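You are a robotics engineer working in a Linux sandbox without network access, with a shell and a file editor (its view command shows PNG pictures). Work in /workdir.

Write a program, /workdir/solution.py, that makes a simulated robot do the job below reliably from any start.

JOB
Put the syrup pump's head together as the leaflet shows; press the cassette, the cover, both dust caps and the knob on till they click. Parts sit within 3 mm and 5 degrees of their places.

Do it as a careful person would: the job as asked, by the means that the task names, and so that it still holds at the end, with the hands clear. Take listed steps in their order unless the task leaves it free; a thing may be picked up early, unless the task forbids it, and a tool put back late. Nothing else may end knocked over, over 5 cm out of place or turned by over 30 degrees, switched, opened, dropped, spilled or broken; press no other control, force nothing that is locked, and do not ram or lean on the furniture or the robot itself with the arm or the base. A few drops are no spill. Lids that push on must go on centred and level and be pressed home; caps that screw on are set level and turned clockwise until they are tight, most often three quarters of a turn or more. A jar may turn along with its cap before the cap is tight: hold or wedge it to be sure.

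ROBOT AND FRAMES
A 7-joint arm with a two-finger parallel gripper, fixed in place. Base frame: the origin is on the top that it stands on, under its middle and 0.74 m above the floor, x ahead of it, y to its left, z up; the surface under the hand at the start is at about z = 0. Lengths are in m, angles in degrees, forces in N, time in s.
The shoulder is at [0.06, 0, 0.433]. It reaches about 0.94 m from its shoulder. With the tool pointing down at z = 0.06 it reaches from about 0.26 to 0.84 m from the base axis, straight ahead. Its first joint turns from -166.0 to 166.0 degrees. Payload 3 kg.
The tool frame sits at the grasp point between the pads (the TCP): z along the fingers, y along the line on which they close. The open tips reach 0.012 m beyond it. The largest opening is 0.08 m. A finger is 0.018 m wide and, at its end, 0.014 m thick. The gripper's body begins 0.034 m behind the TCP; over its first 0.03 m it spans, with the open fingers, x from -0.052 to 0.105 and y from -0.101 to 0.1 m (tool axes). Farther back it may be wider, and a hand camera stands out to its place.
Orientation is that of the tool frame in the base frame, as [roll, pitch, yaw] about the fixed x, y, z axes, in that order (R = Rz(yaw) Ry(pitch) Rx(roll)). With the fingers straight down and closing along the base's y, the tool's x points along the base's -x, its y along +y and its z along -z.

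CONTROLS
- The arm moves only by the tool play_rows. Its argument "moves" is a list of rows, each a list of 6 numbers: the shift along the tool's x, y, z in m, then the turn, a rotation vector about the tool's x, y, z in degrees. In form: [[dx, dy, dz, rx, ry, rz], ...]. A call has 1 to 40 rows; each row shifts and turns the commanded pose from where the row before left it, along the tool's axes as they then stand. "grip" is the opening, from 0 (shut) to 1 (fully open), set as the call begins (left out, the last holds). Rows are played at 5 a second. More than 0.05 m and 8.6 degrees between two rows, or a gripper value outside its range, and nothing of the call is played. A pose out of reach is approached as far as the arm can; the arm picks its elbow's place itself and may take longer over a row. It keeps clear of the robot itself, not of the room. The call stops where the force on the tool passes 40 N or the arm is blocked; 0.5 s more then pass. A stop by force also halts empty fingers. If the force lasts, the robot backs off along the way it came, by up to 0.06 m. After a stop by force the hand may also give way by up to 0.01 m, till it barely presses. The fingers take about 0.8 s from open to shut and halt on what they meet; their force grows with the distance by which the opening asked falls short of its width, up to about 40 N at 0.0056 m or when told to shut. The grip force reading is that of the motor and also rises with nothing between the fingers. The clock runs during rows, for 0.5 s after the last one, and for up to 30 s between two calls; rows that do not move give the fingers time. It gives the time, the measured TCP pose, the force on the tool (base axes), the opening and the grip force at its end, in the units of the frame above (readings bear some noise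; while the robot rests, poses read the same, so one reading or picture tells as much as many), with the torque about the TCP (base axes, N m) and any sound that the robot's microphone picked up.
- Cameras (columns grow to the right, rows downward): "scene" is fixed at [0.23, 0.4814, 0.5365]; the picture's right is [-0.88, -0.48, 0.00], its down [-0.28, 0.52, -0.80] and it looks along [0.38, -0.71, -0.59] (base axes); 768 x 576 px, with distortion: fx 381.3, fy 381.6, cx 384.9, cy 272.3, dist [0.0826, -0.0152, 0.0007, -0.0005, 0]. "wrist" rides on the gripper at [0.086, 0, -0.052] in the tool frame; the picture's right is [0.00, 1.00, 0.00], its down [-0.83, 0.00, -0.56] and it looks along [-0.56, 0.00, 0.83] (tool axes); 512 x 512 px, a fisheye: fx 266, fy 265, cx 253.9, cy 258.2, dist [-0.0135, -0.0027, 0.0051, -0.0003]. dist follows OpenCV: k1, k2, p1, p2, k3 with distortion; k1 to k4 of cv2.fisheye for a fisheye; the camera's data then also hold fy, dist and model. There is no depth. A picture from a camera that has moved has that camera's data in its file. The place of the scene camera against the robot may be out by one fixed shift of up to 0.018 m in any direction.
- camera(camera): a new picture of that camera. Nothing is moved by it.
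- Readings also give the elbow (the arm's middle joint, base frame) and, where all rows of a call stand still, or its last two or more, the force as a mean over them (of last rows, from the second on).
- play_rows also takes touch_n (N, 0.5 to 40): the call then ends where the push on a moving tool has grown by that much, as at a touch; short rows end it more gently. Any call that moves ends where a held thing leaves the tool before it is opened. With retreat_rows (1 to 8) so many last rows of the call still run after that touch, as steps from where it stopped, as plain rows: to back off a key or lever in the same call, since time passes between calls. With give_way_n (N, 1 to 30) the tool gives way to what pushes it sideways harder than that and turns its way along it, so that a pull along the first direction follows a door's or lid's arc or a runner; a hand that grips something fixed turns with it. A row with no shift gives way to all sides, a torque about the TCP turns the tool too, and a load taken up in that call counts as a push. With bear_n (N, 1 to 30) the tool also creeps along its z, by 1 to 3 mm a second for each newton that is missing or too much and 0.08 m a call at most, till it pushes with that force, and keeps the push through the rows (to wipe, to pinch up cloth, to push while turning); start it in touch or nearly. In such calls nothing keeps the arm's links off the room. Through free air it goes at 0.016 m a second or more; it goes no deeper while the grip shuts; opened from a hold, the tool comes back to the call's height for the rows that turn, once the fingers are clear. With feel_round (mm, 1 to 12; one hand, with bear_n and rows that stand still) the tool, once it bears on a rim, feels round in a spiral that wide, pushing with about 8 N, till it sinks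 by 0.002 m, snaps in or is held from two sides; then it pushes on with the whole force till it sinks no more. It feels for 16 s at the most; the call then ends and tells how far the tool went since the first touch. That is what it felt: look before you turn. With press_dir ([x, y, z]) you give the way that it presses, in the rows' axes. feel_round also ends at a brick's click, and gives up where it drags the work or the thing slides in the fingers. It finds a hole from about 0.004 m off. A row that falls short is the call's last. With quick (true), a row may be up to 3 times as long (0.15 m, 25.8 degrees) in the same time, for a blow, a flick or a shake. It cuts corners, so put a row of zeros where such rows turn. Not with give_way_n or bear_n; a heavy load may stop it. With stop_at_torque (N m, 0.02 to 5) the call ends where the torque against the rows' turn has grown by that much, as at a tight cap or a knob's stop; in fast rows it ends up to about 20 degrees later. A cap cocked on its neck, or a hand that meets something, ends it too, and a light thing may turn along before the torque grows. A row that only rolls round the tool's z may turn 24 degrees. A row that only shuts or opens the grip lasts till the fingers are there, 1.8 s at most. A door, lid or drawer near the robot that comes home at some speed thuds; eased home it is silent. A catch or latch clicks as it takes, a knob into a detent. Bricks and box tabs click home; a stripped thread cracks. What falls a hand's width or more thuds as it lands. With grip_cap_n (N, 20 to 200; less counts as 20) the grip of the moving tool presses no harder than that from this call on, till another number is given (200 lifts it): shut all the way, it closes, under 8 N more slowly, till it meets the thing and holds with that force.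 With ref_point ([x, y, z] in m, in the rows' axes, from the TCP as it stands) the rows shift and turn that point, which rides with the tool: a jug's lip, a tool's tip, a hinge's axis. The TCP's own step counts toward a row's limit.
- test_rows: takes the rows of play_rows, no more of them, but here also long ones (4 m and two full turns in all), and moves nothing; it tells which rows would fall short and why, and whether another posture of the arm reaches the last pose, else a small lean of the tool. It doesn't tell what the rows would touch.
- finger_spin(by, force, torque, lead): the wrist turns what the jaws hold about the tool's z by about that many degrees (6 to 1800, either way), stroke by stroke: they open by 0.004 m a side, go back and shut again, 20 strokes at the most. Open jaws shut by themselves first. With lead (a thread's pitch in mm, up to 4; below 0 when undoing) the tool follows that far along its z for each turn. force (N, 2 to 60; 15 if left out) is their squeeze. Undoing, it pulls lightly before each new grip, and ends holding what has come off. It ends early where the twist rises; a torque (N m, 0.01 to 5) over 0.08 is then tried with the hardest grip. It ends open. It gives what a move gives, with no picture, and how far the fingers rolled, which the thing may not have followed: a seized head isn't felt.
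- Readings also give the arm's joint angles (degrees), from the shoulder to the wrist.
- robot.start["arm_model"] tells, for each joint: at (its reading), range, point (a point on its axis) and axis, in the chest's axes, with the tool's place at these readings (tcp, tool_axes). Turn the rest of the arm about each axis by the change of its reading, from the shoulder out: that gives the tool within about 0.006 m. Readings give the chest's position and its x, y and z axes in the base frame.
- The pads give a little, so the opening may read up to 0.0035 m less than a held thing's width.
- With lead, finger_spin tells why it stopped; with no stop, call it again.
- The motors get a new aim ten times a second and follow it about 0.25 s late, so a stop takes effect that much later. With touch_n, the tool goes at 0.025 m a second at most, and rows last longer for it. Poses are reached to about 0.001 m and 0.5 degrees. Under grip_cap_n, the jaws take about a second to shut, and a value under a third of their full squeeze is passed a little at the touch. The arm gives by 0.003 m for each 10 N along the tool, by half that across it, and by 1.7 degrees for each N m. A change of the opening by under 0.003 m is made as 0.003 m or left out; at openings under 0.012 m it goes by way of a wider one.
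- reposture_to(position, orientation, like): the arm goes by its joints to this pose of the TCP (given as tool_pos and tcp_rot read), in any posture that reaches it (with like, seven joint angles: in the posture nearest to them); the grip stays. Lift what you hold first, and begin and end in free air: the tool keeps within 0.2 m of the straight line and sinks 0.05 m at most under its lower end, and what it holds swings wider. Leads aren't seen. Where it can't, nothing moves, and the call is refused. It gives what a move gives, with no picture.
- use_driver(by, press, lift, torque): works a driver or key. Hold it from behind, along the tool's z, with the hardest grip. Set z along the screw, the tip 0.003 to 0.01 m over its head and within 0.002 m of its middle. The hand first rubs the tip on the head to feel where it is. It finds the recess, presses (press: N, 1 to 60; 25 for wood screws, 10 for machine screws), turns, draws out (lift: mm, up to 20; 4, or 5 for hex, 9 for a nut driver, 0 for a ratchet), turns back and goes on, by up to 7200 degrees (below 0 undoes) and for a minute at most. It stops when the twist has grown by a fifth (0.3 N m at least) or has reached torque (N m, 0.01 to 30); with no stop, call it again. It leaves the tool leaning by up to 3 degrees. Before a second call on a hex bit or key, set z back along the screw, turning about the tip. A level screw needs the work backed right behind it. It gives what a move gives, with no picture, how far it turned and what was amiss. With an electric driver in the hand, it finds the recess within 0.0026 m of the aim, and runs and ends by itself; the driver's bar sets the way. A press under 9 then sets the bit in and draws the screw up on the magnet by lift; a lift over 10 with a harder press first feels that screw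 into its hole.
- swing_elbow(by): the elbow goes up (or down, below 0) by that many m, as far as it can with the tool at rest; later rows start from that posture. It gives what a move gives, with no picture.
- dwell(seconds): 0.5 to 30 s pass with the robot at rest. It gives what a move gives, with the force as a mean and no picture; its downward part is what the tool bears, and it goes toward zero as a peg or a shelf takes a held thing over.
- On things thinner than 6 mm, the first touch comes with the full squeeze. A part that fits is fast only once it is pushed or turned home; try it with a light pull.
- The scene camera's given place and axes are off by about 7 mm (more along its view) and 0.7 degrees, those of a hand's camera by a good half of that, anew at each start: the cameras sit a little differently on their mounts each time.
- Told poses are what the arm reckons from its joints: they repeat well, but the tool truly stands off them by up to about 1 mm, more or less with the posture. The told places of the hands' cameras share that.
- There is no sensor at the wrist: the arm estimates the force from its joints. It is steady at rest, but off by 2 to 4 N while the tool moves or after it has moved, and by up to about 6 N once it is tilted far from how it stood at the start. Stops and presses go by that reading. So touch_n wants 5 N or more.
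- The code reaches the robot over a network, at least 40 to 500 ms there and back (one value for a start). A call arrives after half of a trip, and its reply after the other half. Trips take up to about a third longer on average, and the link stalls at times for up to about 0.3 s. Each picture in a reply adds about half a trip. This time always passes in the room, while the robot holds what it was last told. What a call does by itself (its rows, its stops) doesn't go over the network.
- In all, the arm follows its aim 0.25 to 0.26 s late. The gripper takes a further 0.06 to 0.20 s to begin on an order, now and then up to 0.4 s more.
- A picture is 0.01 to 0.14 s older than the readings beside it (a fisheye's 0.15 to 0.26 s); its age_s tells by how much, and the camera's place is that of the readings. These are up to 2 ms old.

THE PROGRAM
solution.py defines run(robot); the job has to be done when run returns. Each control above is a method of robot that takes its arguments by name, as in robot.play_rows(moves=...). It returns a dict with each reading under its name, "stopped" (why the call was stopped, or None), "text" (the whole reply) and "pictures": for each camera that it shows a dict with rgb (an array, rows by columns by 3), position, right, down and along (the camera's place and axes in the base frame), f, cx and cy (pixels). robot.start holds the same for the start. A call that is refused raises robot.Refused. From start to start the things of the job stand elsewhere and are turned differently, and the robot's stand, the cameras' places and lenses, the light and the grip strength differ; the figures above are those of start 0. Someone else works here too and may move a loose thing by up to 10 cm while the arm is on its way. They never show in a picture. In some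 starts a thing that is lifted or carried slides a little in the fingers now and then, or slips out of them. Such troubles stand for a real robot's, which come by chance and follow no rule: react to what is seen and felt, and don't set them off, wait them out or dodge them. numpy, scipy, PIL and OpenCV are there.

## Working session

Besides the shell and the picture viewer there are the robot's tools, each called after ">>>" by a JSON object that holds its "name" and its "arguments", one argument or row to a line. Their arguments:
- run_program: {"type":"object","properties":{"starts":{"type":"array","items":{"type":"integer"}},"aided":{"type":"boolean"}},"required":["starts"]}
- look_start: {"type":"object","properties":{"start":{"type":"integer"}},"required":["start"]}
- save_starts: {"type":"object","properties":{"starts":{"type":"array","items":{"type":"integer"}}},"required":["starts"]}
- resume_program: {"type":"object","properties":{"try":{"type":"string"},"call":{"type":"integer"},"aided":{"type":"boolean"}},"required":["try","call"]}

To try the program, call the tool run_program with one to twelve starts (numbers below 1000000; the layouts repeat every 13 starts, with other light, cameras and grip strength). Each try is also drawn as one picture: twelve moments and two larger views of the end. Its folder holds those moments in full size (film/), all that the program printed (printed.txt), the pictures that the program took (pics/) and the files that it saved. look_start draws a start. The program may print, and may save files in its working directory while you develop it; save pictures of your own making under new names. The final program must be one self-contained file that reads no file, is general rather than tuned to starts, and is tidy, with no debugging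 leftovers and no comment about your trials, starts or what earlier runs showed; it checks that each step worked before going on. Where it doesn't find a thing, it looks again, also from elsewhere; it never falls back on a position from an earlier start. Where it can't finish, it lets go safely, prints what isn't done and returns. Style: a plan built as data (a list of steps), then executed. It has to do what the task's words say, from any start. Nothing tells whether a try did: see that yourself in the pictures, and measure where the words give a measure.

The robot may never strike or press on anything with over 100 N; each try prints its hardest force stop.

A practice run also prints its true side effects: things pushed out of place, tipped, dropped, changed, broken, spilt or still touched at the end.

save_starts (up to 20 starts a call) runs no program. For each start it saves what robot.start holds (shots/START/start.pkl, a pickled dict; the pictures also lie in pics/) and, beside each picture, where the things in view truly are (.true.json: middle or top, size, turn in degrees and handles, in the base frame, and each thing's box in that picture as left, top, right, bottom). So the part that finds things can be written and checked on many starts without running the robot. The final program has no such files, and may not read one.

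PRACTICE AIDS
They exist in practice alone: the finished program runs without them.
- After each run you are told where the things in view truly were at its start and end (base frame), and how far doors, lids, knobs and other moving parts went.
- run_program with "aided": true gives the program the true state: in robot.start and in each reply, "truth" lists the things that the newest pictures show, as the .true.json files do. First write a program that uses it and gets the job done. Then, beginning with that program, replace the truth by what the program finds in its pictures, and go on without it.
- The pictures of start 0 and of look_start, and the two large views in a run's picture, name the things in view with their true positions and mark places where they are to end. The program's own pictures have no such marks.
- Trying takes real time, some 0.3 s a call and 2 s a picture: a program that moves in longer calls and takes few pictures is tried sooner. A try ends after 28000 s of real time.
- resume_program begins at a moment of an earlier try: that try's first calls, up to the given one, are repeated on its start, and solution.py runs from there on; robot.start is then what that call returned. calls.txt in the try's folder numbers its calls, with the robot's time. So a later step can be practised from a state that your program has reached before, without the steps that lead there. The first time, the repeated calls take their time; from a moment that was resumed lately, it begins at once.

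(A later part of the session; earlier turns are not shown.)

```bash
cd /workdir/dev; cat v_fit.py v_parts.py
```

```text
# ---------------------------------------------------------------- laying models over pictures

def visible_edges(view, shape, pose, others=()):
    """The shape's edges in this view: points in its own frame, their pixels, pixel normals and stroke widths."""
    points, tangents, strokes = shape.outline(apply(inv(pose), view.eye))
    world = apply(pose, points)
    pixels, scale = view.project(world), view.focal[0] / np.linalg.norm(world - view.eye, axis=1)
    along = view.project(apply(pose, points + 0.2 * tangents)) - pixels
    length = np.linalg.norm(along, axis=1)
    seen = view.sees(world, others) & (length > 0.03 * scale)
    normals = along[:, ::-1] * (1, -1) / np.maximum(length, 1e-9)[:, None]
    return points[seen], pixels[seen], normals[seen], (strokes * scale)[seen]


def match(view, shape, pose, others, reach):
    """Pairs the shape's visible edge points with the picture's nearest edges.

    Gives the points, the pixels found, the normals, how clear each edge is, and which lie in a white glare.
    """
    points, pixels, normals, strokes = visible_edges(view, shape, pose, others)
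    if not len(points):
        return points, pixels, normals, np.zeros(0), np.zeros(0, bool)
    steps, stride = np.arange(-reach - 2, reach + 2.01, 0.5), normals * np.maximum(strokes / 2.2, 1)[:, None]
    across = pixels[:, None] + steps[None, :, None] * stride[:, None]
    side = (normals[:, ::-1] * (1, -1))[:, None]
    profile = sum(view.sample(across + k * side, view.image) for k in (-1, 0, 1)) / 3
    level = profile.mean((1, 2))[:, None] + 40
    slope = np.linalg.norm(profile[:, 4:-2] - profile[:, 2:-4], axis=2) / level
    dip = (profile[:, 6:] + profile[:, :-6] - 2 * profile[:, 3:-3]).mean(2) / level
    strength, steps = np.where(strokes[:, None] > 0, dip, slope), steps[4:-4]
    before, peak, after = strength[:, :-2], strength[:, 1:-1], strength[:, 2:]
    merit = np.where((peak >= before) & (peak > after), peak, 0) * np.exp(-(steps / reach) ** 2)
    best = np.arange(len(points)), merit.argmax(1)
    before, peak, after = before[best], peak[best], after[best]
    offsets = steps[best[1]] + 0.25 * (before - after) / np.minimum(before - 2 * peak + after, -1e-9)
    clear = np.clip((peak - 0.015) / 0.06, 0, 1) * (merit[best] > 0)
    glare = (profile.mean((1, 2)) > 243) & (clear < 0.5)
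    return points, pixels + np.where(clear > 0, offsets, 0)[:, None] * stride, normals, clear, glare


def misfit(view, camera, pose, pairs):
    points, found, normals = pairs[:3]
    return ((view.lens(apply(inv(camera) @ pose, points)) - found) * normals).sum(1)


def solve(residuals, clear, start, spread, scale):
    """Robust Gauss-Newton on pixel residuals; `spread` is each unknown's prior doubt, 0 to keep it fixed."""
    x, free = start.copy(), np.flatnonzero(spread)
    for _ in range(3):
        r = residuals(x)
        slopes = np.column_stack([(residuals(x + 0.01 * np.eye(len(x))[i]) - r) / 0.01 for i in free])
        weight = clear / (1 + (r / scale) ** 2) ** 2
        prior = 1 / spread[free] ** 2
        x[free] -= np.linalg.solve(slopes.T @ (weight[:, None] * slopes) + np.diag(prior),
                                   slopes.T @ (weight * r) + prior * x[free])
    return x


def agreement(view, shape, pose, others=()):
    """The share of the shape's visible edges that the picture shows just there; those in a glare hardly count."""
    pairs = match(view, shape, pose, others, 2)
    if len(pairs[0]) < 12:
        return 0.0
    shown = np.minimum(2 * pairs[3], 1) * (np.abs(misfit(view, view.pose, pose, pairs)) < 0.9)
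    return float(np.average(shown, weights=np.where(pairs[4], 0.35, 1)))


def fit(views, shape, guess, spread, others=(), pivot=None):
    """Refines a pose on the pictures' edges. `spread` is the doubt in shift and turn, about itself or a pivot."""
    x, spread = np.zeros(6), np.array(spread, float)
    pivot = frame(guess[:3, 3]) if pivot is None else pivot

    def pose_at(x):
        return pivot @ frame(x[:3], x[3:]) @ inv(pivot) @ guess

    def residuals(x):
        return np.concatenate([misfit(v, v.pose, pose_at(x), p) for v, p in zip(views, pairs)])

    for reach in (4, 3, 2, 2):
        pairs = [match(view, shape, pose_at(x), others, reach) for view in views]
        clear = np.concatenate([p[3] for p in pairs])
        if len(clear) < 12:
            return guess
        x = solve(residuals, clear, x, spread, 0.45 * reach)
    return pose_at(x)


def search(view, shape, guess, shifts, grain, yaws=(0,), others=(), tinted=False):
    """Tries the guess at every shift and yaw; gives the score and the pose that lie best on the picture's edges."""
    best = (0.0, guess)
    blur = 0.6 * grain * view.focal[0] / norm(guess[:3, 3] - view.eye)
    for yaw in yaws:
        pose, tried = turned(guess, yaw * UP), shifts
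        if tinted:
            colours = view.colour_at(apply(pose, shape.spots)[None] + shifts[:, None])
            right, glare = colours == shape.tints, colours == PLAIN
            tried = shifts[((right | glare).mean(1) > 0.7) & (right.mean(1) >= 0.25)]
            if not len(tried):
                continue
        points, _, normals, _ = visible_edges(view, shape, pose, others)
        if len(points) < 20:
            continue
        pick = np.linspace(0, len(points) - 1, min(len(points), 70)).astype(int)
        nx, ny = normals[pick].T
        pixels = view.project(apply(pose, points[pick])[None] + tried[:, None])
        xx, xy, yy = np.moveaxis(view.sample(pixels, view.contrast(blur)), 2, 0)
        across = np.sqrt(np.maximum(xx * nx * nx + 2 * xy * nx * ny + yy * ny * ny, 0))
        along = np.sqrt(np.maximum(xx * ny * ny - 2 * xy * nx * ny + yy * nx * nx, 0))
        score = (np.maximum(across - along, 0) / (across + 0.025)).mean(1)
        if score.max() > best[0]:
            best = (float(score.max()), shifted(pose, tried[score.argmax()]))
    return best


def home_in(view, shape, guess, radius, yaw, rise, others=()):
    """The pose within that radius, yaw and rise of the guess that suits the picture best."""
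    for grain in ((radius / 7, radius / 35) if radius > 4 else (radius / 5,)):
        guess = search(view, shape, guess, disc_of_shifts(radius, grain), grain,
                       np.unique(np.linspace(-yaw, yaw, 7)), others)[1]
        radius, yaw = grain, yaw / 4
    return fit([view], shape, guess, (3, 3, rise, 0, 0, 3 if yaw else 0), others)


# ---------------------------------------------------------------- the pump's parts

MAT_HALF, MAT_TOP = np.array([330.0, 150.0]), 10.0
DRIVE_HALF, DRIVE_MIDDLE, DRIVE_TOP = np.array([100.0, 70.0]), np.array([23.0, -11.5, 0.0]), 72.3
SPINDLE = (92.0, -48.0)
PIN = 14.14
CORNERS = ((1, 1), (-1, 1), (-1, -1), (1, -1))
PORT_X, PORT_Y = 31.0, -51.0


def drive_shape():
    """Its frame lies on the top at the shaft, x toward the display and y toward the back."""
    shape = Shape().rectangle(72.1, 112.2, 18.15, 40.05, 0).ring(0, 0, 0.2, 11.1)
    shape.oval(87.8, 29.3, 3.45, 5.7, 2.3).oval(103.65, 29.3, 3.45, 5.7, 2.3).oval(23.4, -69.9, 3.1, 3.2, 1.4)
    for angle in range(-45, 226, 30):
        shape.line((*SPINDLE, 0) + 15.7 * toward(angle), (*SPINDLE, 0) + 18.3 * toward(angle), 0.8)
    for x in (-36.2, -32.2, -25.8, 29.2, 34.2, 39):
        shape.line((x, -73, 0), (x, -67.5, 0), 1.5)
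    shape.line((37, -67, 0), (42, -67, 0), 1.4).line((-30.3, -68.5, 0), (-27.1, -71.5, 0), 1.5)
    shape.cylinder(-55, 0, 3, 0, 44).cylinder(55, 0, 4, 0, 44).cylinder(*SPINDLE, 3, 0, 12)
    return shape.box(-3.5, 3.5, -3.5, 3.5, 0, 30).box(-77, 123, -81.5, 58.5, MAT_TOP - DRIVE_TOP, -0.5)


def rotor_shape():
    shape = Shape().ring(0, 0, 4.3, 28, count=100).ring(0, 0, 0, 28, count=60)
    shape.rectangle(-3.7, 3.7, -3.7, 3.7, 34).flank(0, 0, 7.4, 14, 30)
    for sx, sy in CORNERS:
        shape.flank(sx * PIN, sy * PIN, 2.4, 16, 26).ring(sx * PIN, sy * PIN, 27, 2.45, count=20)
        shape.cylinder(sx * PIN, sy * PIN, 2.4, 4, 27).cylinder(sx * PIN, sy * PIN, 1.7, 27, 29)
    return shape.cylinder(0, 0, 7.4, 4, 33.8).cylinder(0, 0, 28, 0, 4.3).tint(BLUE, 0, 0, 4.3, 22, 8)


def roller_shape():
    shape = Shape(0.7).ring(0, 0, 18, 7.95).ring(0, 0, 18, 2.65).ring(0, 0, 1, 8).flank(0, 0, 7.9, 1, 17)
    return shape.cylinder(0, 0, 7.95, 1, 18).cylinder(0, 0, 7, 0, 1).tint(PLAIN, 0, 0, 18, 5.3)


def star_shape():
    """The arm at +x +y is the pointed one."""
    shape = Shape(0.8).ring(0, 0, 4, 8.3).ring(PIN, PIN, 4, 7.5, 50, 135)
    shape.line((19.4, 8.8, 4), (23.2, 13.6, 4)).line((23.2, 14.2, 4), (19.2, 19.8, 4))
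    for k, (sx, sy) in enumerate(CORNERS):
        if k:
            shape.ring(sx * PIN, sy * PIN, 4, 7.5, 90 * k - 45, 90 * k + 135)
        shape.line((sx * 3.7, sy * 14.3, 4), (sx * 8.8, sy * 19.4, 4))
        shape.line((sx * 14.3, sy * 3.7, 4), (sx * 19.4, sy * 8.8, 4))
        shape.ring(sx * PIN, sy * PIN, 4, 2.85).cylinder(sx * PIN, sy * PIN, 7.5, 0, 4)
    return shape.cylinder(0, 0, 14.5, 0, 4).tint(PLAIN, 0, 0, 4, 11.5, 8)


def cassette_shape():
    """Its frame lies under the middle between the ears; the red port is at -x."""
    shape = Shape(1.5).ring(0, 0, 38, 43.9, 0, 180).ring(0, 0, 38, 34, 0, 180)
    shape.line((-22, -60, 38), (22, -60, 38)).line((-30, -41, 38), (30, -41, 38))
    for side, bore, colour in ((-1, 3.05, RED), (1, 4.05, YELLOW)):
        shape.line((side * 43.9, -10, 38), (side * 43.9, -55, 38)).line((side * 34, 0, 38), (side * 34, -40, 38))
        shape.ring(side * 55, 0, 38, 8.7, -10 - 90 * side, 190 - 90 * side).ring(side * 55, 0, 38, bore, count=20)
        shape.ring(side * PORT_X, PORT_Y, 38.4, 8.95, count=48).tint(colour, side * PORT_X, PORT_Y, 38.4, 6.3, 6)
        shape.cylinder(side * PORT_X, PORT_Y, 3.5, 38, 50).cylinder(side * 55, 0, 8.7, 0, 38)
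        shape.box(side * 39 - 4.9, side * 39 + 4.9, -60, 0, 0, 38)
    for angle in range(6, 180, 12):
        shape.cylinder(*39 * toward(angle)[:2], 4.9, 0, 38)
    return shape.box(-43.9, 43.9, -60, -41, 0, 38).tint(PLAIN, 0, -50.5, 38, 6, 2)


def cover_shape():
    """Only its blue grip shows well."""
    shape = Shape(0.8).ring(0, 0, 26, 10.1).ring(0, 0, 14, 10.7).flank(0, 0, 10.7, 15, 25)
    shape.cylinder(0, 0, 10.1, 25, 26).cylinder(0, 0, 10.7, 14, 25).cylinder(0, 0, 42, 0, 9.6)
    return shape.tint(BLUE, 0, 0, 26, 6.5).tint(BLUE, 0, 0, 17, 6.5)


def cap_shape(colour):
    shape = Shape(0.7).ring(0, 0, 16, 7.2).ring(0, 0, 0, 7.2).flank(0, 0, 7.2, 1, 15)
    return shape.cylinder(0, 0, 7.2, 0, 16).tint(colour, 0, 0, 16, 3.5).tint(colour, 0, 0, 5, 2)


def knob_shape():
    """Its sides mirror the room, so only its top face counts."""
    shape = Shape(0.7).ring(0, 0, 18.3, 10.55).tint(PLAIN, 0, 0, 18.3, 6)
    return shape.cylinder(0, 0, 10.55, 0, 18.3).cylinder(0, 0, 12, 0, 3)


def leaflet_room():
    """The room behind the mat, in the mat's frame, where the leaflet leans back on its stand."""
    shape = Shape()
    for k in range(6):
        shape.box(-60, 560, 186 + 17 * k, 195 + 17 * k, 0, 45 * k + 35)
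    return shape


@dataclass(frozen=True, eq=False)
class Hold:
    """A way to take a part: the TCP's place on it, its width there, and the headings of the hand's camera."""
    point: tuple
    width: float
    headings: tuple = tuple(range(0, 360, 15))
    cost: float = 0.0


@dataclass(frozen=True, eq=False)
class Kind:
    """A sort of part. After a turn by `period` it looks much the same; a round one has 0."""
    name: str
    shape: Shape
    radius: float
    holds: tuple = ()
    period: float = 0.0
    keyed: bool = False
    stands_at: tuple = (0,)
    landmark: tuple = (0, 0, 0)

    @property
    def grain(self):
        return max(1.1, self.radius / 22)

    @property
    def yaw_step(self):
        return np.degrees(2 * self.grain / self.radius) if self.period else 0.0


SQUARE = (0, 90, 180, 270)
DRIVE = Kind("drive", drive_shape(), 120, period=360, landmark=(55, -15, 0))
ROTOR = Kind("rotor", rotor_shape(), 28, (Hold((0, 0, 28), 14.8, SQUARE),), period=90)
ROLLER = Kind("roller", roller_shape(), 8, (Hold((0, 0, 16), 15.7),))
STAR = Kind("star plate", star_shape(), 27, (Hold((0, 0, 11.5), 36, SQUARE),), period=90, keyed=True, stands_at=(9, 0))
CASSETTE = Kind("cassette", cassette_shape(), 60, (Hold((0, -50.5, 35), 19, (0, 180)),
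                                                   Hold((-39, -24, 38), 10, (90, 270), cost=3),
                                                   Hold((39, -24, 38), 10, (90, 270), cost=3)),
                period=360, keyed=True, landmark=(0, -25, 38))
COVER = Kind("cover", cover_shape(), 11, (Hold((0, 0, 26), 21.4),))
RED_CAP = Kind("red cap", cap_shape(RED), 7, (Hold((0, 0, 16), 14),))
YELLOW_CAP = Kind("yellow cap", cap_shape(YELLOW), 7, (Hold((0, 0, 16), 14),))
KNOB = Kind("knob", knob_shape(), 12, (Hold((0, 0, 17), 22.5),))


# ---------------------------------------------------------------- the plan

@dataclass(frozen=True, eq=False)
class Step:
    """One part goes onto `base`, at `seat` in that one's frame, sliding on by `depth`.

    `facing` is the heading, in the same frame, from which the hand's camera sees the seat best.
    `press` is where the fingertips then push till the part clicks.
    """
    title: str
    kind: Kind
    base: Kind
    seat: tuple
    depth: float
    facing: float
    press: Hold = None


PLAN = [
    Step("rotor onto the shaft", ROTOR, DRIVE, (0, 0, 1.5), 28, 180),
    Step("first roller onto its pin", ROLLER, ROTOR, (PIN, PIN, 5), 24, 45),
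    Step("second roller onto its pin", ROLLER, ROTOR, (-PIN, PIN, 5), 24, 135),
    Step("third roller onto its pin", ROLLER, ROTOR, (-PIN, -PIN, 5), 24, 225),
    Step("fourth roller onto its pin", ROLLER, ROTOR, (PIN, -PIN, 5), 24, 315),
    Step("star plate over the pins", STAR, ROTOR, (0, 0, 23), 11, 180),
    Step("cassette onto the posts", CASSETTE, DRIVE, (0, 0, 0), 44, 180, Hold((0, 0, 38), 66, (90, 270))),
    Step("cover onto the cassette", COVER, CASSETTE, (0, 0, 31.7), 6.5, 270, Hold((0, 0, 26), 0)),
    Step("red cap onto the red port", RED_CAP, CASSETTE, (-PORT_X, PORT_Y, 38.4), 12, 225, Hold((0, 0, 17.2), 0)),
    Step("yellow cap onto the yellow port", YELLOW_CAP, CASSETTE, (PORT_X, PORT_Y, 38.4), 12, 315, Hold((0, 0, 17.2), 0)),
    Step("knob onto the spindle", KNOB, DRIVE, (*SPINDLE, 0.3), 12, 0, Hold((0, 0, 18.3), 0)),
]
```

```bash
cd /workdir/dev; cat v_bench.py; cat debug.py build.py show.sh ed.py; cat lib.py; ls; ls ../runs | tail -5
```

```text
# ---------------------------------------------------------------- what lies where

TILE = 30.0
SURE = 1.5      # a sighting of this quality needs no second look


@dataclass(eq=False)
class Part:
    kind: Kind
    pose: np.ndarray
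    quality: float = 1.0

    def overlaps(self, other):
        return apart(self.pose, other.pose) < 0.8 * (min(self.kind.radius, 35) + min(other.kind.radius, 35))


def covered(part, tiles):
    return any(norm(tile[:2] - part.pose[:2, 3]) < 0.75 * TILE for tile in tiles)


def biggest_patch(mask, points):
    """The points of the mask's largest connected patch, and the middle, sizes and yaw of a rectangle round them."""
    count, labels, stats, _ = cv2.connectedComponentsWithStats(mask.astype(np.uint8))
    if count < 2:
        return None
    patch = points[labels == 1 + stats[1:, cv2.CC_STAT_AREA].argmax()]
    middle, sizes, yaw = cv2.minAreaRect(patch[:, :2].astype(np.float32))
    return np.array(middle), np.array(sorted(sizes, reverse=True)), yaw + 90 * (sizes[0] < sizes[1])


def ground_grid(centre, half, step):
    points = square_of_shifts(half, step) + (*centre, MAT_TOP)
    return points.reshape(round(len(points) ** 0.5), -1, 3)


def find_mat(view, least):
    """The green mat's pose, if the view shows at least that share of its length and width."""
    points = ground_grid((300, 0), 900, 4)
    green = (view.colour_at(points) == GREEN).astype(np.uint8)
    patch = biggest_patch(cv2.morphologyEx(green, cv2.MORPH_OPEN, np.ones((3, 3))), points)
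    if patch and np.all(patch[1] > 2 * least * MAT_HALF) and np.all(patch[1] < 2.5 * MAT_HALF):
        return flat(*patch[0], MAT_TOP, patch[2])
    return None


def find_case(view, mat):
    """The middle and the long axis of the drive's top: it is the largest thing on the mat."""
    points = ground_grid(mat[:2, 3], 400, 4)
    on_mat = np.all(np.abs(apply(inv(mat), points)[..., :2]) < MAT_HALF - 8, axis=2)
    solid = on_mat & view.sees(points.reshape(-1, 3)).reshape(on_mat.shape) & (view.colour_at(points) != GREEN)
    solid = cv2.morphologyEx(solid.astype(np.uint8), cv2.MORPH_CLOSE, np.ones((3, 3)))
    patch = biggest_patch(cv2.morphologyEx(solid, cv2.MORPH_OPEN, np.ones((13, 13))), points)
    if patch is None:
        return None
    middle = mix(view.eye[:2], patch[0], (view.eye[2] - DRIVE_TOP) / (view.eye[2] - MAT_TOP))
    outline = Shape().rectangle(*np.outer(DRIVE_HALF, (-1, 1)).ravel(), -1)
    hits = [search(view, outline, flat(*middle, DRIVE_TOP, patch[2] + quarter), disc_of_shifts(60, 2.5), 2.5,
                   range(-8, 9, 2)) for quarter in (0, 90)]
    print('  case', [(round(s, 2), pz(p)) for s, p in hits])  #D
    score, case = max(hits, key=lambda hit: hit[0])
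    return case if score > 0.2 else None


def read_drive(view, guesses, others=()):
    """The drive's pose by its print, near one of the guesses, and how well the picture agrees with it."""
    poses = [fit([view], DRIVE.shape, home_in(view, DRIVE.shape, raised(guess, rise), 20, 3, 2, others),
                 (5, 5, 5, 0.7, 0.7, 3), others) for guess in guesses for rise in (0, -4, 4, -8, 8)]
    return max(((pose, agreement(view, DRIVE.shape, pose, others)) for pose in poses), key=lambda hit: hit[1])


class Bench:
    """The mat, the drive, the parts that are on it (by step, in their base's frame) and the loose ones."""

    def __init__(self):
        self.mat = self.drive = None
        self.built, self.loose = {}, []
        self.leaflet = leaflet_room()

    def pose_of(self, kind):
        if kind is DRIVE:
            return self.drive
        return next(self.pose_of(step.base) @ seat for step, seat in self.built.items() if step.kind is kind)

    def set_pose(self, kind, pose):
        if kind is DRIVE:
            self.drive = pose
        for step in self.built:
            if step.kind is kind:
                self.built[step] = inv(self.pose_of(step.base)) @ pose

    def seat(self, step):
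        return self.pose_of(step.base) @ frame(step.seat)

    def assembly(self):
        return [(DRIVE.shape, self.drive)] + [(step.kind.shape, self.pose_of(step.base) @ seat)
                                              for step, seat in self.built.items()]

    def model_of(self, kind):
        """A built part's shape together with the round parts on it, and the rest of the assembly."""
        riders = [step for step in self.built if step.base is kind and not step.kind.period]
        merged = [kind.shape] + [step.kind.shape for step in riders]
        return (kind.shape.carrying([(step.kind.shape, step.seat) for step in riders]),
                [thing for thing in self.assembly() if thing[0] not in merged])

    def obstacles(self, but=None):
        """Points on all that the hand has to keep clear of."""
        things = [(part.kind.shape, part.pose) for part in self.loose if part is not but]
        if self.drive is None:
            return np.zeros((0, 3))
        things += [(self.leaflet, self.mat), *self.assembly()]
        points = np.vstack([apply(pose, shape.hull) for shape, pose in things])
        return points[points[:, 2] > MAT_TOP + 2]

    def support(self, point):
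        """The height of the surface under a point."""
        if np.all(np.abs(apply(inv(self.drive), point) - DRIVE_MIDDLE)[:2] < DRIVE_HALF):
            return DRIVE_TOP
        return MAT_TOP if np.all(np.abs(apply(inv(self.mat), point))[:2] < MAT_HALF) else 0.0

    def free_spots(self, radius):
        """Places on the mat for a part, those first that leave the hand most room."""
        spots = square_of_shifts(MAT_HALF[0], 20)
        spots = apply(self.mat, spots[np.all(np.abs(spots[:, :2]) < MAT_HALF - radius - 15, axis=1)])
        points = self.obstacles()
        room = np.linalg.norm(spots[:, None, :2] - points[:, :2], axis=2) - radius - np.minimum(points[:, 2], 75)
        ease = np.minimum(room.min(1), 35) - np.abs(np.linalg.norm(spots[:, :2], axis=1) - 560) / 8
        return spots[np.argsort(-ease)]

    def spot(self, view, kind, tiles):
        """What looks like a loose part of this kind on these tiles."""
        others = self.assembly()
        yaws = np.arange(0, kind.period, kind.yaw_step) if kind.period else (0,)
        shifts, found = square_of_shifts(TILE / 2, kind.grain), []
        guesses = [flat(*tile[:2], self.support(tile) + height, yaw_of(self.drive))
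                   for tile, height in product(tiles, kind.stands_at)]
        hits = [search(view, kind.shape, guess, shifts, kind.grain, yaws, tinted=True) for guess in guesses]
        hits += [search(view, kind.shape, part.pose, square_of_shifts(3, kind.grain), kind.grain)
                 for part in self.known(kind) if covered(part, tiles)]
        for score, guess in sorted(hits, key=lambda hit: -hit[0])[:14]:
            if score < 0.3 or any(apart(guess, part.pose) < kind.radius for part in found):
                continue
            pose = home_in(view, kind.shape, guess, 1.5 * kind.grain, kind.yaw_step / 2, 0.3, others)
            pose = self.right_way_round([view], kind, pose, others)
            whole = len(kind.shape.outline(apply(inv(pose), view.eye))[0])
            shown = len(visible_edges(view, kind.shape, pose, others)[0]) / whole
            quality = agreement(view, kind.shape, pose, others) * min(1.0, shown / 0.7)
            if quality > 0.65:
                found.append(Part(kind, pose, quality + score))
                found[-1].dbg = (score, quality, shown)  #D
        return found

    def right_way_round(self, views, kind, pose, others):
        """Of the turns at which a part looks much the same, the one that the pictures favour, or else the drive's."""
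        def merit(option):
            shown = np.mean([agreement(view, kind.shape, option, others) for view in views]) if kind.keyed else 0
            return shown + 0.012 * (abs(wrap(yaw_of(option) - yaw_of(self.drive))) < 45)

        return max((pose @ flat(yaw=yaw) for yaw in np.arange(0, 360, kind.period or 360)), key=merit)

    def update(self, view, kinds, around, radius, astray=False):
        """Puts what the view shows on the mat round a point in place of what was known there.

        With `astray` it also looks on the drive and beside the mat.
        """
        tiles = disc_of_shifts(radius, TILE) + (*around[:2], 0)
        tiles[:, 2] = [self.support(tile) + 10 for tile in tiles]
        beyond = (np.abs(apply(inv(self.mat), tiles)[:, :2]) - MAT_HALF).max(1)
        wanted = beyond < 130 if astray else (beyond < 0) & (tiles[:, 2] < DRIVE_TOP)
        tiles = tiles[wanted & view.sees(tiles, self.assembly()[:1])]
        found = []
        for part in sorted((part for kind in set(kinds) for part in self.spot(view, kind, tiles)),
                           key=lambda part: -part.quality):
            top = apply(part.pose, [part.kind.shape.hull[:, 2].max() * UP])
            if not any(map(part.overlaps, found)) and view.sees(top, [(p.kind.shape, p.pose) for p in found])[0]:
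                found.append(part)
        for part in self.loose:
            rim = apply(part.pose, disc_of_shifts(part.kind.radius, part.kind.radius) + 15 * UP)
            if not (covered(part, tiles) and view.sees(rim, self.assembly()).all() or any(map(part.overlaps, found))):
                found.append(part)
        self.loose = []
        for part in sorted(found, key=lambda part: -part.quality):
            if part.quality > SURE or len(self.known(part.kind)) < kinds.count(part.kind):
                self.loose.append(part)

    def known(self, kind):
        return [part for part in self.loose if part.kind is kind]


import pickle, time
import builtins
_log = open('log.txt', 'w')
def print(*a, **k):
    builtins.print(*a, **k, file=_log); _log.flush()
    if a and isinstance(a[0], str) and not a[0].startswith((' ', '==')): builtins.print(str(a[0])[:150])
_n = [0]; _tag = ['prep']
def tag(t): _tag[0] = ''.join(t.split()[:2]); print('==', t)
np.set_printoptions(precision=2, suppress=True, linewidth=190)
def pz(P): return f"({P[0,3]:.2f} {P[1,3]:.2f} {P[2,3]:.2f} yaw {yaw_of(P):.2f} tilt {tilt_of(P):.2f})"
_view = Arm.view
def _dview(self, camera='wrist'):
    r = self.robot.camera(camera=camera)
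    class R:
        def camera(s, camera): return r
    rob = self.robot; self.robot = R()
    try: v = _view(self, camera)
    finally: self.robot = rob
    job = _job[0]
    state = dict(drive=job.bench.drive, mat=job.bench.mat, built={PLAN.index(s): p for s, p in job.bench.built.items()},
                 loose=[(p.kind.name, p.pose, p.quality) for p in job.bench.loose], held=job.held, part=job.part and job.part.kind.name)
    pickle.dump(dict(pic=r['pictures'][camera], reply={k: x for k, x in self.reply.items() if k not in ('pictures', 'truth', 'arm_model')},
                     truth=r.get('truth'), corr=self.mount_error, off=self.told_offset, state=state), open(f'v{_n[0]:03d}_{_tag[0]}.pkl', 'wb'))
    near = [t for t in r.get('truth') or [] if job.part and norm(np.array(t['centre']) * 1000 - self.pose[:3, 3]) < 60 and 'drive' not in t['name']]
    print(f'   view {_n[0]}', *[f"[{t['name']} in tool {apply(inv(self.pose), np.array(t['centre']) * 1000).round(1)} tilt {t.get('tilt')}]" for t in near if job.part.kind.name in t['name'] or job.part.kind.name.split()[0] in t['name']][:1])
    _n[0] += 1
    return v
Arm.view = _dview
_note = Arm.note
def _dnote(self, reply, aim=None):
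    self.reply = reply
    _note(self, reply, aim)
    known = ('clock', 'tool_pos', 'tcp_rot', 'force', 'ft_torque', 'opening', 'gripper_force', 'joint angles', 'elbow', 'joints allow', 'chest ', 'truth', 'mean force', 'stops so far')
    extra = [l for l in reply['text'].splitlines() if not l.startswith(known)]
    e = (self.pose[:3, 3] - aim[:3, 3]) if aim is not None else np.zeros(3)
    r = turn_of(self.pose @ inv(aim)) if aim is not None else np.zeros(3)
    print(f"   . t{reply['clock']} p{self.pose[:3,3]} e{e.round(1)} r{r.round(1)} F{self.force} o{self.opening:.1f} J{np.round(self.joints).astype(int).tolist()}", *extra)
Arm.note = _dnote
_job = [None]
_init = Hand.__init__
def _dinit(self, robot): _job[0] = self; _init(self, robot)
Hand.__init__ = _dinit
"""build.py [final] [extra.py]: writes /workdir/solution.py"""
import sys
src=''.join(open(f'/workdir/dev/{n}.py').read() for n in open('/workdir/dev/order.txt').read().split())
if 'final' in sys.argv:
    src=''.join(l for l in src.splitlines(True) if not l.rstrip().endswith('#D'))
else:
    src+=open('/workdir/dev/debug.py').read()
    for a in sys.argv[1:]: src+='\n\n'+open('/workdir/dev/'+a).read()
compile(src,'solution','exec')
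open('/workdir/solution.py','w').write(src); print(len(src.splitlines()),'lines')
#!/bin/bash
# show.sh run : condensed log
f=/workdir/runs/$1/log.txt; [ -f $f ] || f=/workdir/runs/$1/printed.txt
grep -v '^   \. \|^   view\|^  loose\|^  cal (\|^  case' $f | cut -c1-${2:-170}
def sub(fn,a,b):
    s=open(fn).read(); assert s.count(a)==1,(fn,a,s.count(a))
    open(fn,'w').write(s.replace(a,b))
def between(fn,a,b,new):
    s=open(fn).read(); assert s.count(a)==1,(fn,a,s.count(a)); i=s.index(a); j=len(s) if b is None else s.index(b,i+len(a))
    open(fn,'w').write(s[:i]+new+s[j:])
"""offline: the program's code in one namespace plus loaders"""
import pickle,glob,os,sys
_src=''.join(open(f'/workdir/dev/{n}.py').read() for n in open('/workdir/dev/order.txt').read().split())
VERBOSE=True
exec(compile(_src,'solution','exec'))
np.set_printoptions(precision=2,suppress=True,linewidth=170)
def pz(P): return f"({P[0,3]:.2f} {P[1,3]:.2f} {P[2,3]:.2f} yaw {yaw_of(P):.2f} tilt {tilt_of(P):.2f})"
def load1(f,corr=None,off=None):
    d=pickle.load(open(f,'rb')); v=View(d['pic']); v.name=f.split('/')[-1]; r=d['reply']
    v.truth=d['truth']; v.reply=r; v.opening=r['opening']*1000
    if v.fisheye:
        v.tool=frame(np.array(r['tool_pos'])*1000); v.tool[:3,:3]=Rotation.from_euler('xyz',r['tcp_rot'],degrees=True).as_matrix()
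        v.occluders=[(hand_shape(v.opening),v.tool)]
        v.pose=shifted(v.told,-(d['off'] if off is None else off))@(d['corr'] if corr is None else corr)
    return v
class Run:
    def __init__(s,path): s.f={int(f.split('/')[-1][1:4]):f for f in glob.glob(path+'/v*.pkl')}; s.c={}
    def __getitem__(s,i):
        if i not in s.c: s.c[i]=load1(s.f[i])
        return s.c[i]
    def __len__(s): return len(s.f)
def overlay(v,items,size=400,name='',draw=True,pad=1.15,others=()):
    allp=[visible_edges(v,shape,pose,others)[1] for shape,pose in items]
    px=np.vstack(allp)
    if len(px)==0: return np.zeros((size,size,3),np.uint8)
    c=(px.min(0)+px.max(0))/2; w=(px.max(0)-px.min(0)).max()*pad+8; s=size/w
    M=np.array([[s,0,size/2-s*c[0]],[0,s,size/2-s*c[1]]])
    im=cv2.warpAffine(v.rgb,M,(size,size),flags=cv2.INTER_CUBIC); im=(255*(im/255.)**0.8).astype(np.uint8)
    if draw:
        for p in px@M[:,:2].T+M[:,2]: cv2.circle(im,(int(round(p[0]*8)),int(round(p[1]*8))),7,(255,0,255),-1,cv2.LINE_AA,3)
    cv2.putText(im,name or v.name[:-4],(3,14),0,0.5,(255,255,0),1)
    return im
def mont(ims,fn='/workdir/m1.png',c=4):
    ims=list(ims)
    while len(ims)%c: ims.append(ims[0]*0)
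    cv2.imwrite(fn,np.vstack([np.hstack(ims[k:k+c]) for k in range(0,len(ims),c)])[...,::-1])
KINDS={k.name:k for k in (ROTOR,ROLLER,STAR,CASSETTE,COVER,RED_CAP,YELLOW_CAP,KNOB)}
class FakeArm(Arm):
    def __init__(s): s.chain=Chain(pickle.load(open('/workdir/shots/0/start.pkl','rb'))); s.shoulder=np.array([60,0,433.]); s.roll_range=[-208,118]; s.opening=30
def job_at(R,i):
    st=pickle.load(open(R.f[i],'rb'))['state']; j=Job.__new__(Job); j.arm=FakeArm(); b=j.bench=Bench()
    b.drive,b.mat=st['drive'],st['mat']; b.built={PLAN[k]:p for k,p in st['built'].items()}
    b.loose=[Part(KINDS[n],p,q) for n,p,q in st['loose']]
    j.part=st['part'] and Part(KINDS[st['part']],None); j.held=st['held']; j.arm.aim=j.arm.pose=R[i].tool; j.arm.opening=R[i].opening; j.arm.joints=np.array(R[i].reply['joint angles'])
    return j
base.py
build.py
cam.py
debug.py
ed.py
ev.py
h5.npy
h5b.npy
lib.py
mfit.py
old
order.txt
show.sh
slide.py
t.py
top.npy
v_arm.py
v_bench.py
v_core.py
v_fit.py
v_hand.py
v_job.py
v_parts.py
x_reach.py
x_rep.py
018_start111
018_start112
019_start112
020_start112
022_start112
```

```bash
cd /workdir/dev; ./show.sh 022_start112 150 | uniq -c | head -220; ls ../runs/022_start112 | head
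```

```text
      1 == finding the parts
      1   drive (492.82 -80.94 69.44 yaw 178.36 tilt 0.27) 0.9967637540453075
      1   swung [-16.   2.  -0. 166.  -0.  13.  76.] 
      1   swung [-18.  18.   0. 144.   0.  18.  74.] 
      1   swung [  2.   6.  -0. 166.  -0.   8. -86.] 
      1   swung [ -5.  13.   0. 148.   0.  20. -93.] 
      1   swung [  -1.    4.   -0.  163.   -0.   14. -180.] 
      1   swung [ -21.    6.   -0.  167.   -0.    7. -199.] 
      1   cal [-1.6   1.77 -2.39 -0.3   0.28 -0.3   1.65  0.54  0.39] [ 0.31 -0.53  0.  ] 0.18414657166192225
      1   swung [ -8.  35.   0. 112.   0.  33.  84.] 
      1   swung [ -0.   1.  -0. 172.  -0.  13.   1.] 
      1 == rotor onto the shaft
      1   swung [  -6.   25.   -1.  140.   -0.   14. -155.] 
      1   swung [  -8.   34.    0.  130.    0.   16. -186.] 
      1   grasp (0.00 0.00 28.00 yaw 0.00 tilt 0.00)
      1   part (644.43 -73.17 9.92 yaw 178.47 tilt 0.00) -> (644.47 -72.83 10.20 yaw 178.93 tilt 0.00) [-0.06  0.09] [0.73, 0.85, 0.84]
      1   swung [  -8.   23.    0.  136.    0.   21. -187.] 
      1   swung [ -11.    8.    0.  166.    0.    6. -189.] 
      1   swung [ -12.   12.    0.  169.   -0.   -1. -190.] 
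      1   base (491.15 -81.44 72.30 yaw 178.75 tilt 0.00) -> (491.41 -81.34 72.90 yaw 178.79 tilt 0.00) 0.99
      1   swung [ -11.    9.    0.  163.    0.    8. -190.] 
      1   swung [ -11.   17.   -0.  148.   -0.   15. -189.] 
      1   base (491.40 -81.39 72.79 yaw 178.78 tilt 0.00) [0.99, 0.96]
      1   held [-0.45  0.12 -0.25] [ 0.13 -0.8   0.07] 0.72 0.72 kept
      4   gap -0.24
      1   seated (-0.33 -0.55 0.05 yaw 0.33 tilt 0.00) [0.86, 0.77]
      1 == first roller onto its pin
      1   grasp (0.00 0.00 16.00 yaw -135.00 tilt 0.00)
      1   swung [  3.  51.   0. 103.   0.  26. -40.] 
      1   part (686.67 36.62 9.88 yaw 178.75 tilt 0.00) -> (686.72 36.83 8.20 yaw 178.75 tilt 0.00) [-0.17  0.01] [0.93, 0.95, 0.97]
      1   base (491.40 -81.39 74.29 yaw 178.78 tilt 0.00) -> (491.53 -80.91 74.17 yaw 179.01 tilt 0.00) 0.84
      1   base (491.55 -80.93 74.31 yaw 178.74 tilt 0.00) [0.84, 0.81]
      1   held [-0.   -0.07 -1.49] [-0.  0.  0.] 0.88 0.88 kept
      4   gap -0.62
      1   seated (-0.23 0.76 -0.69 yaw 0.00 tilt 0.00) [0.93, 0.78]
      1 == second roller onto its pin
      1   grasp (0.00 0.00 16.00 yaw -45.00 tilt 0.00)
      1   swung [   3.   58.    0.   88.    0.   34. -131.] 
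      1   part (741.76 35.34 9.89 yaw 178.78 tilt 0.00) -> (741.68 35.38 9.33 yaw 178.78 tilt 0.00) [ 0.01 -0.05] [0.9, 0.85, 0.87]
      1   base (491.55 -80.93 74.31 yaw 178.74 tilt 0.00) -> (491.66 -81.30 74.50 yaw 179.87 tilt 0.00) 0.68
      1   base (491.59 -81.38 74.34 yaw 179.74 tilt 0.00) [0.69, 0.7]
      1   held [-0.    0.21 -0.67] [-0.  0. -0.] 0.95 0.95 kept
      2   gap -0.54
      2   gap 0.46
      1   seated (-0.24 0.29 -0.32 yaw 0.00 tilt 0.00) [0.77, 0.85]
      1 == third roller onto its pin
      1   grasp (0.00 0.00 16.00 yaw 15.00 tilt 0.00)
      1   part (631.93 37.85 9.83 yaw 178.75 tilt 0.00) -> (631.86 37.80 9.67 yaw 178.75 tilt 0.00) [-0.05 -0.06] [0.83, 0.78, 0.8]
      1   base (491.59 -81.38 74.34 yaw 179.74 tilt 0.00) -> (491.24 -81.33 74.20 yaw -179.33 tilt 0.00) 0.75
      1   base (491.39 -81.47 73.61 yaw -179.25 tilt 0.00) [0.71, 0.65]
      1   held [ 0.   -0.14 -0.36] [-0.  0. -0.] 0.92 0.92 kept
      2   gap 0.32
      2   gap 0.42
      1   seated (0.60 -0.24 0.00 yaw -0.00 tilt 0.00) [0.94, 0.87]
      1 == fourth roller onto its pin
      1   grasp (0.00 0.00 16.00 yaw 90.00 tilt 15.00)
      1   swung [ -4.  24.   0. 133.   0.  23.  88.] 
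      1   swung [ 27.  44. -18. 125.  -7.  17. 111.] 
      1   part (576.79 39.33 9.78 yaw 178.75 tilt 0.00) -> (576.75 39.33 10.07 yaw 178.75 tilt 0.00) [-0.02 -0.07] [0.79, 0.9, 0.9]
      1   base (491.39 -81.47 73.61 yaw -179.25 tilt 0.00) -> (491.94 -81.04 73.93 yaw 179.45 tilt 0.00) 0.7
      1   no way to (478.35 -67.16 132.46 yaw 134.42 tilt 14.90)
      1 fourth roller onto its pin: the arm can't get there
      1 == fourth roller onto its pin
      1   swung [-18.  28.  16. 153.  -6. -12. -31.] 
      1   swung [ 35.  44. -18. 126.  -5.  18. 118.] 
      1   swung [  7.  41.   0. 122.   0.  17.  53.] 
      1   grasp (0.00 0.00 16.00 yaw 135.00 tilt 0.00)
      1   part (553.89 112.39 11.92 yaw 178.92 tilt 0.14) -> (554.06 112.17 9.45 yaw 178.92 tilt 0.14) [-0.02  0.  ] [0.9, 0.93, 0.93]
      1   base (491.39 -81.47 73.61 yaw -179.25 tilt 0.00) -> (491.45 -80.96 74.13 yaw 179.62 tilt 0.00) 0.77
      1   base (491.49 -80.89 74.53 yaw 179.54 tilt 0.00) [0.75, 0.81]
      1   held [ 0.   -0.02 -1.55] [ 0. -0.  0.] 0.89 0.89 kept
      4   gap -0.24
      1   seated (-0.78 0.13 -0.56 yaw 0.00 tilt 0.00) [0.77, 0.88]
      1 == star plate over the pins
      1   grasp (0.00 0.00 11.50 yaw 0.00 tilt 0.00)
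      1   swung [  -6.   58.    0.   88.    0.   34. -185.] 
      1   part (739.82 -74.53 19.23 yaw 178.81 tilt 0.00) -> (739.88 -74.68 19.93 yaw 178.78 tilt 0.00) [-0.03 -0.22] [0.96, 0.9, 0.96]
      1   base (491.49 -80.89 74.53 yaw 179.54 tilt 0.00) -> (492.04 -81.69 73.83 yaw 177.72 tilt 0.00) 0.7
      1   base (492.03 -81.56 73.87 yaw 177.87 tilt 0.00) [0.7, 0.62]
      1   held [ 0.47 -0.09  0.41] [0.17 0.3  0.33] 0.93 0.93 kept
      4   gap 0.85
      1   seated (-0.04 -0.03 0.17 yaw 0.11 tilt 0.00) [0.77, 0.83]
      1 == cassette onto the posts
      1   swung [-16.  16.  -0. 172.   0.  -8. -14.] 
      1   grasp (0.00 -50.50 35.00 yaw -180.00 tilt 10.00)
      1   swung [ -4.  20.  -2. 172.   0.   5.  -5.] 
      1   part (264.15 -74.43 9.74 yaw 178.86 tilt 0.00) -> (264.19 -74.43 9.78 yaw 178.82 tilt 0.00) [ 0.09 -0.02] [0.98, 0.92, 0.91]
      1   swung [ -7.   3.  -1. 165.  -3.  22.  -4.] 
      1   swung [ -7.  19.  -1. 139.  -2.  33.  -6.] 
      1   base (491.40 -81.39 72.79 yaw 178.78 tilt 0.00) -> (490.92 -81.44 71.78 yaw 178.77 tilt 0.00) 1.0
      1   base (491.14 -81.40 71.93 yaw 178.81 tilt 0.00) [1.0, 1.0]
      1   held [-0.59  0.13 -0.15] [-0.03 -0.18 -0.13] 0.86 0.86 kept
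      4   gap 1.5
      1   seated (-0.31 0.11 1.25 yaw -0.15 tilt 0.00) [0.83, 0.83]
      1   pressed True 0.5730463708274272
      1   seated (-0.11 -0.13 -0.11 yaw -0.13 tilt 0.00) [0.93, 0.97]
      1 == cover onto the cassette
      1   swung [ 31.  27.  -0. 172.   0. -12. -12.] 
      1   grasp (0.00 0.00 26.00 yaw 45.00 tilt 20.00)
      1   swung [  40.   29.   -7.  172.    1.    1. -191.] 
      1   grasp (0.00 0.00 26.00 yaw 30.00 tilt 20.00)
      1   swung [  28.   28.   -1.  172.    0.    2. -182.] 
      1   part (207.51 71.27 10.46 yaw 178.75 tilt 0.00) -> (207.50 71.28 11.49 yaw 178.75 tilt 0.00) [-0.7   0.03] [0.81, 0.19, 0.22]
      1 cover onto the cassette: the cover is not where it was
      1 == cover onto the cassette
      1   swung [ 31.  29.  -0. 172.   0. -17. -13.] 
      1 cover onto the cassette: the cover is not where it was
      1 == cover onto the cassette
      1   swung [ -8.  35.   0. 112.   0.  33.  84.] 
      1   swung [ -0.   1.  -0. 172.  -0.  13.   1.] 
      1   swung [ -7.  26.   0. 172.  -0.  -2.  -6.] 
      1   grasp (0.00 0.00 26.00 yaw 0.00 tilt 30.00)
      1   swung [-11.  22.   3. 172.   0.  11. -75.] 
      1   swung [-16.  25.   5. 172.  -0.   5. -84.] 
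      1   no way to (200.24 -21.15 56.43 yaw 178.81 tilt 30.00)
      1   grasp (0.00 0.00 26.00 yaw -15.00 tilt 30.00)
      1   refused (231.27 -22.45 67.00 yaw 80.17 tilt 23.13) [-14.52  25.56   3.81 172.18  -0.31   5.4  -90.6 ]
      1   swung [-16.  26.   5. 172.  -0.   5. -84.] 
      1   refused (231.27 -22.45 67.00 yaw 80.17 tilt 23.13) [-14.52  25.56   3.81 172.18  -0.31   5.4  -90.6 ]
      1   no way to (199.77 -24.24 56.43 yaw 163.81 tilt 30.00)
      1   grasp (0.00 0.00 26.00 yaw -30.00 tilt 30.00)
      1   refused (230.41 -22.74 67.30 yaw 79.93 tilt 23.84) [-15.39  25.44   4.24 171.96  -0.22   6.45 -90.88]
      1   swung [-16.  25.   5. 172.  -0.   5. -84.] 
      1   refused (230.41 -22.74 67.30 yaw 79.93 tilt 23.84) [-15.39  25.44   4.24 171.96  -0.22   6.45 -90.88]
      1   no way to (198.51 -27.11 56.43 yaw 148.81 tilt 30.00)
      1   grasp (0.00 0.00 26.00 yaw -45.00 tilt 30.00)
      1   refused (229.48 -23.11 67.30 yaw 79.78 tilt 23.45) [-17.01  25.56   4.98 172.31  -0.4    5.58 -91.44]
      1   swung [-16.  25.   5. 172.  -0.   5. -84.] 
      1   refused (229.48 -23.11 67.30 yaw 79.78 tilt 23.45) [-17.01  25.56   4.98 172.31  -0.4    5.58 -91.44]
      1   no way to (196.55 -29.56 56.43 yaw 133.81 tilt 30.00)
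      1   grasp (0.00 0.00 26.00 yaw -30.00 tilt 25.00)
      1   refused (230.27 -22.65 67.30 yaw 79.90 tilt 23.96) [-15.14  25.42   4.12 171.91  -0.19   6.63 -90.75]
      1   swung [-16.  25.   5. 172.  -0.   5. -84.] 
      1   refused (230.27 -22.65 67.30 yaw 79.90 tilt 23.96) [-15.14  25.42   4.12 171.91  -0.19   6.63 -90.75]
      1   no way to (196.92 -26.15 57.39 yaw 148.50 tilt 28.78)
      1   grasp (0.00 0.00 26.00 yaw 0.00 tilt 25.00)
      1   refused (231.25 -22.22 67.30 yaw 80.15 tilt 23.29) [-13.42  25.42   3.28 172.12  -0.23   5.76 -90.08]
      1   swung [-16.  25.   5. 172.  -0.   5. -84.] 
      1   refused (231.25 -22.22 67.30 yaw 80.15 tilt 23.29) [-13.42  25.42   3.28 172.12  -0.23   5.76 -90.08]
      1   no way to (198.38 -21.11 57.39 yaw 178.93 tilt 28.97)
      1   grasp (0.00 0.00 26.00 yaw -15.00 tilt 25.00)
      1   refused (230.86 -22.41 67.30 yaw 80.06 tilt 23.15) [-14.23  25.46   3.65 172.25  -0.3    5.44 -90.36]
      1   swung [-16.  25.   5. 172.  -0.   5. -84.] 
      1   refused (230.86 -22.41 67.30 yaw 80.06 tilt 23.15) [-14.23  25.46   3.65 172.25  -0.3    5.44 -90.36]
      1   no way to (197.98 -23.73 57.39 yaw 163.71 tilt 28.98)
      1   grasp (0.00 0.00 26.00 yaw -30.00 tilt 20.00)
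      1   refused (230.12 -22.56 67.30 yaw 79.90 tilt 23.17) [-15.41  25.52   4.23 172.36  -0.37   5.3  -90.74]
      1   swung [-16.  25.   5. 172.  -0.   5. -84.] 
      1   refused (230.12 -22.56 67.30 yaw 79.90 tilt 23.17) [-15.41  25.52   4.23 172.36  -0.37   5.3  -90.74]
      1   no way to (195.27 -25.15 58.20 yaw 148.18 tilt 29.56)
      1   grasp (0.00 0.00 26.00 yaw 0.00 tilt 20.00)
      1   refused (231.12 -22.22 67.30 yaw 80.15 tilt 23.24) [-13.57  25.43   3.35 172.17  -0.25   5.65 -90.15]
      1   swung [-16.  25.   5. 172.  -0.   5. -84.] 
      1   refused (231.12 -22.22 67.30 yaw 80.15 tilt 23.24) [-13.57  25.43   3.35 172.17  -0.25   5.65 -90.15]
      1   no way to (196.45 -21.07 58.20 yaw 179.05 tilt 29.94)
      1   grasp (0.00 0.00 26.00 yaw -15.00 tilt 20.00)
      1   refused (230.72 -22.37 67.30 yaw 80.05 tilt 23.22) [-14.41  25.47   3.75 172.24  -0.3    5.51 -90.42]
      1   swung [-16.  25.   5. 172.  -0.   5. -84.] 
      1   refused (230.72 -22.37 67.30 yaw 80.05 tilt 23.22) [-14.41  25.47   3.75 172.24  -0.3    5.51 -90.42]
      1   no way to (196.13 -23.19 58.20 yaw 163.61 tilt 29.96)
      1 cover onto the cassette: the hand has no room round the cover
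      1 == cover onto the cassette
      1   swung [ -6.  26.   0. 172.  -0.  -2.  -5.] 
      1   grasp (0.00 0.00 26.00 yaw 0.00 tilt 30.00)
      1   swung [-14.  24.   4. 172.  -0.   8. -80.] 
      1   swung [-18.  27.   5. 172.  -1.   2. -89.] 
      1   no way to (199.99 -21.56 56.13 yaw 178.81 tilt 30.00)
      1   grasp (0.00 0.00 26.00 yaw -15.00 tilt 30.00)
      1   swung [-12.  10.   3. 172.   6.  30. -92.] 
      1   swung [ -16.   29.    3.  171.   -0.    9. -177.] 
      1   part (187.99 -21.31 9.35 yaw 178.81 tilt 0.00) -> (188.07 -21.07 10.05 yaw 178.81 tilt 0.00) [0.02 0.13] [0.72, 0.94, 0.93]
      1   swung [ -91.   37.   40.  172.  -11.   -1. -118.] OTHER
      1 cover onto the cassette: the cover slipped out of the fingers
      1 == cover onto the cassette
      1   swung [ -36.   19.   17.  173.   19.   21. -158.] 
      1   no way to (258.40 -50.24 140.00 yaw -28.51 tilt 25.00)
      1   swung [ -24.   14.   10.  173.   12.   32. -152.] 
      1   swung [ -13.   14.    4.  172.    7.   39. -148.] 
      1   no way to (135.38 16.58 140.00 yaw 151.49 tilt 45.00)
      1   swung [ -13.   13.    4.  172.    7.   39. -148.] 
      1   no way to (230.31 44.68 140.00 yaw 61.49 tilt 32.00)
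      1   swung [ -13.   12.    4.  173.    7.   40. -148.] 
      1   no way to (258.40 -50.24 190.00 yaw -28.51 tilt 28.00)
      1   no posture (135.38 16.58 190.00 yaw 151.49 tilt 45.00)
      1   swung [ -12.   11.    3.  172.    7.   42. -148.] 
      1   no way to (230.31 44.68 190.00 yaw 61.49 tilt 35.00)
      1   swung [ -12.   11.    3.  172.    7.   42. -148.] 
      1   no way to (163.48 -78.34 140.00 yaw -118.51 tilt 43.00)
      1   swung [  -3.    8.   -0.  173.   -0.   44. -155.] 
      1   swung [ -13.   10.    4.  172.   10.   40. -148.] 
      1   no way to (256.45 4.15 66.03 yaw 13.81 tilt 17.00)
      1   swung [ -13.   10.    4.  172.   10.   40. -148.] 
      1   no way to (205.19 -80.53 66.03 yaw -76.19 tilt 25.00)
      1   swung [ -13.   10.    4.  172.   10.   41. -148.] 
      1   no way to (256.45 4.15 116.03 yaw 13.81 tilt 25.00)
      1   swung [ -13.   10.    4.  172.   10.   41. -148.] 
      1   no way to (171.76 55.42 66.03 yaw 103.81 tilt 34.00)
      1   swung [ -13.   10.    4.  172.   10.   41. -148.] 
      1   no way to (205.19 -80.53 116.03 yaw -76.19 tilt 32.00)
      1   swung [  -2.   26.   -0.  172.   -0.    9. -196.] 
      1   grasp (0.00 0.00 26.00 yaw 15.00 tilt 30.00)
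      1   swung [  14.   30.   -8.  172.    1.    8. -188.] 
      1   part (187.98 -12.37 10.12 yaw 178.81 tilt 0.00) -> (188.45 -12.39 10.21 yaw 178.81 tilt 0.00) [ 0.16 -0.04] [0.87, 0.95, 0.96]
      1   swung [ -95.   36.   47.  171.  -14.   -3. -104.] 
      1   swung [-55.  15.  24. 171. -27. -19. -11.] 
      1   swung [-27.  14.   6. 170.  -9. -22.  -3.] 
      1   swung [ 19.  21. -21. 165.  23. -24.  16.] 
      1   swung [ 50.  33. -47. 160.  19. -15.  52.] 
      1   swung [ 55.  34. -59. 149.  -4.  13.  97.] 
      1   base (491.14 -81.40 71.93 yaw 178.81 tilt 0.00) -> (491.53 -81.13 71.43 yaw 178.69 tilt 0.00) 0.9
      1   base (491.60 -81.11 71.75 yaw 179.02 tilt 0.00) [0.69, 0.69]
      1   held [0.   0.27 0.03] [ 0. -0. -0.] 0.81 0.81 kept
      4   gap 2.33
      1   swung [ 48.  26. -52. 149. -15.  15. 105.] 
      1   swung [-19.  16.   0. 145.   0.  19.  72.] 
      1   seated (0.44 0.28 1.62 yaw 0.00 tilt 0.00) [0.86, 0.46]
      1   pressed True 1.1520192533035924
      1   seated (0.20 -0.10 1.04 yaw 0.00 tilt 0.00) [0.91, 0.48]
      1 == red cap onto the red port
      1   swung [-12.  12.   0. 164.   0.   4.  71.] 
calls.txt
film
film.png
log.txt
pics
printed.txt
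solution.py
v000_findingthe.pkl
v001_findingthe.pkl
v002_findingthe.pkl
```

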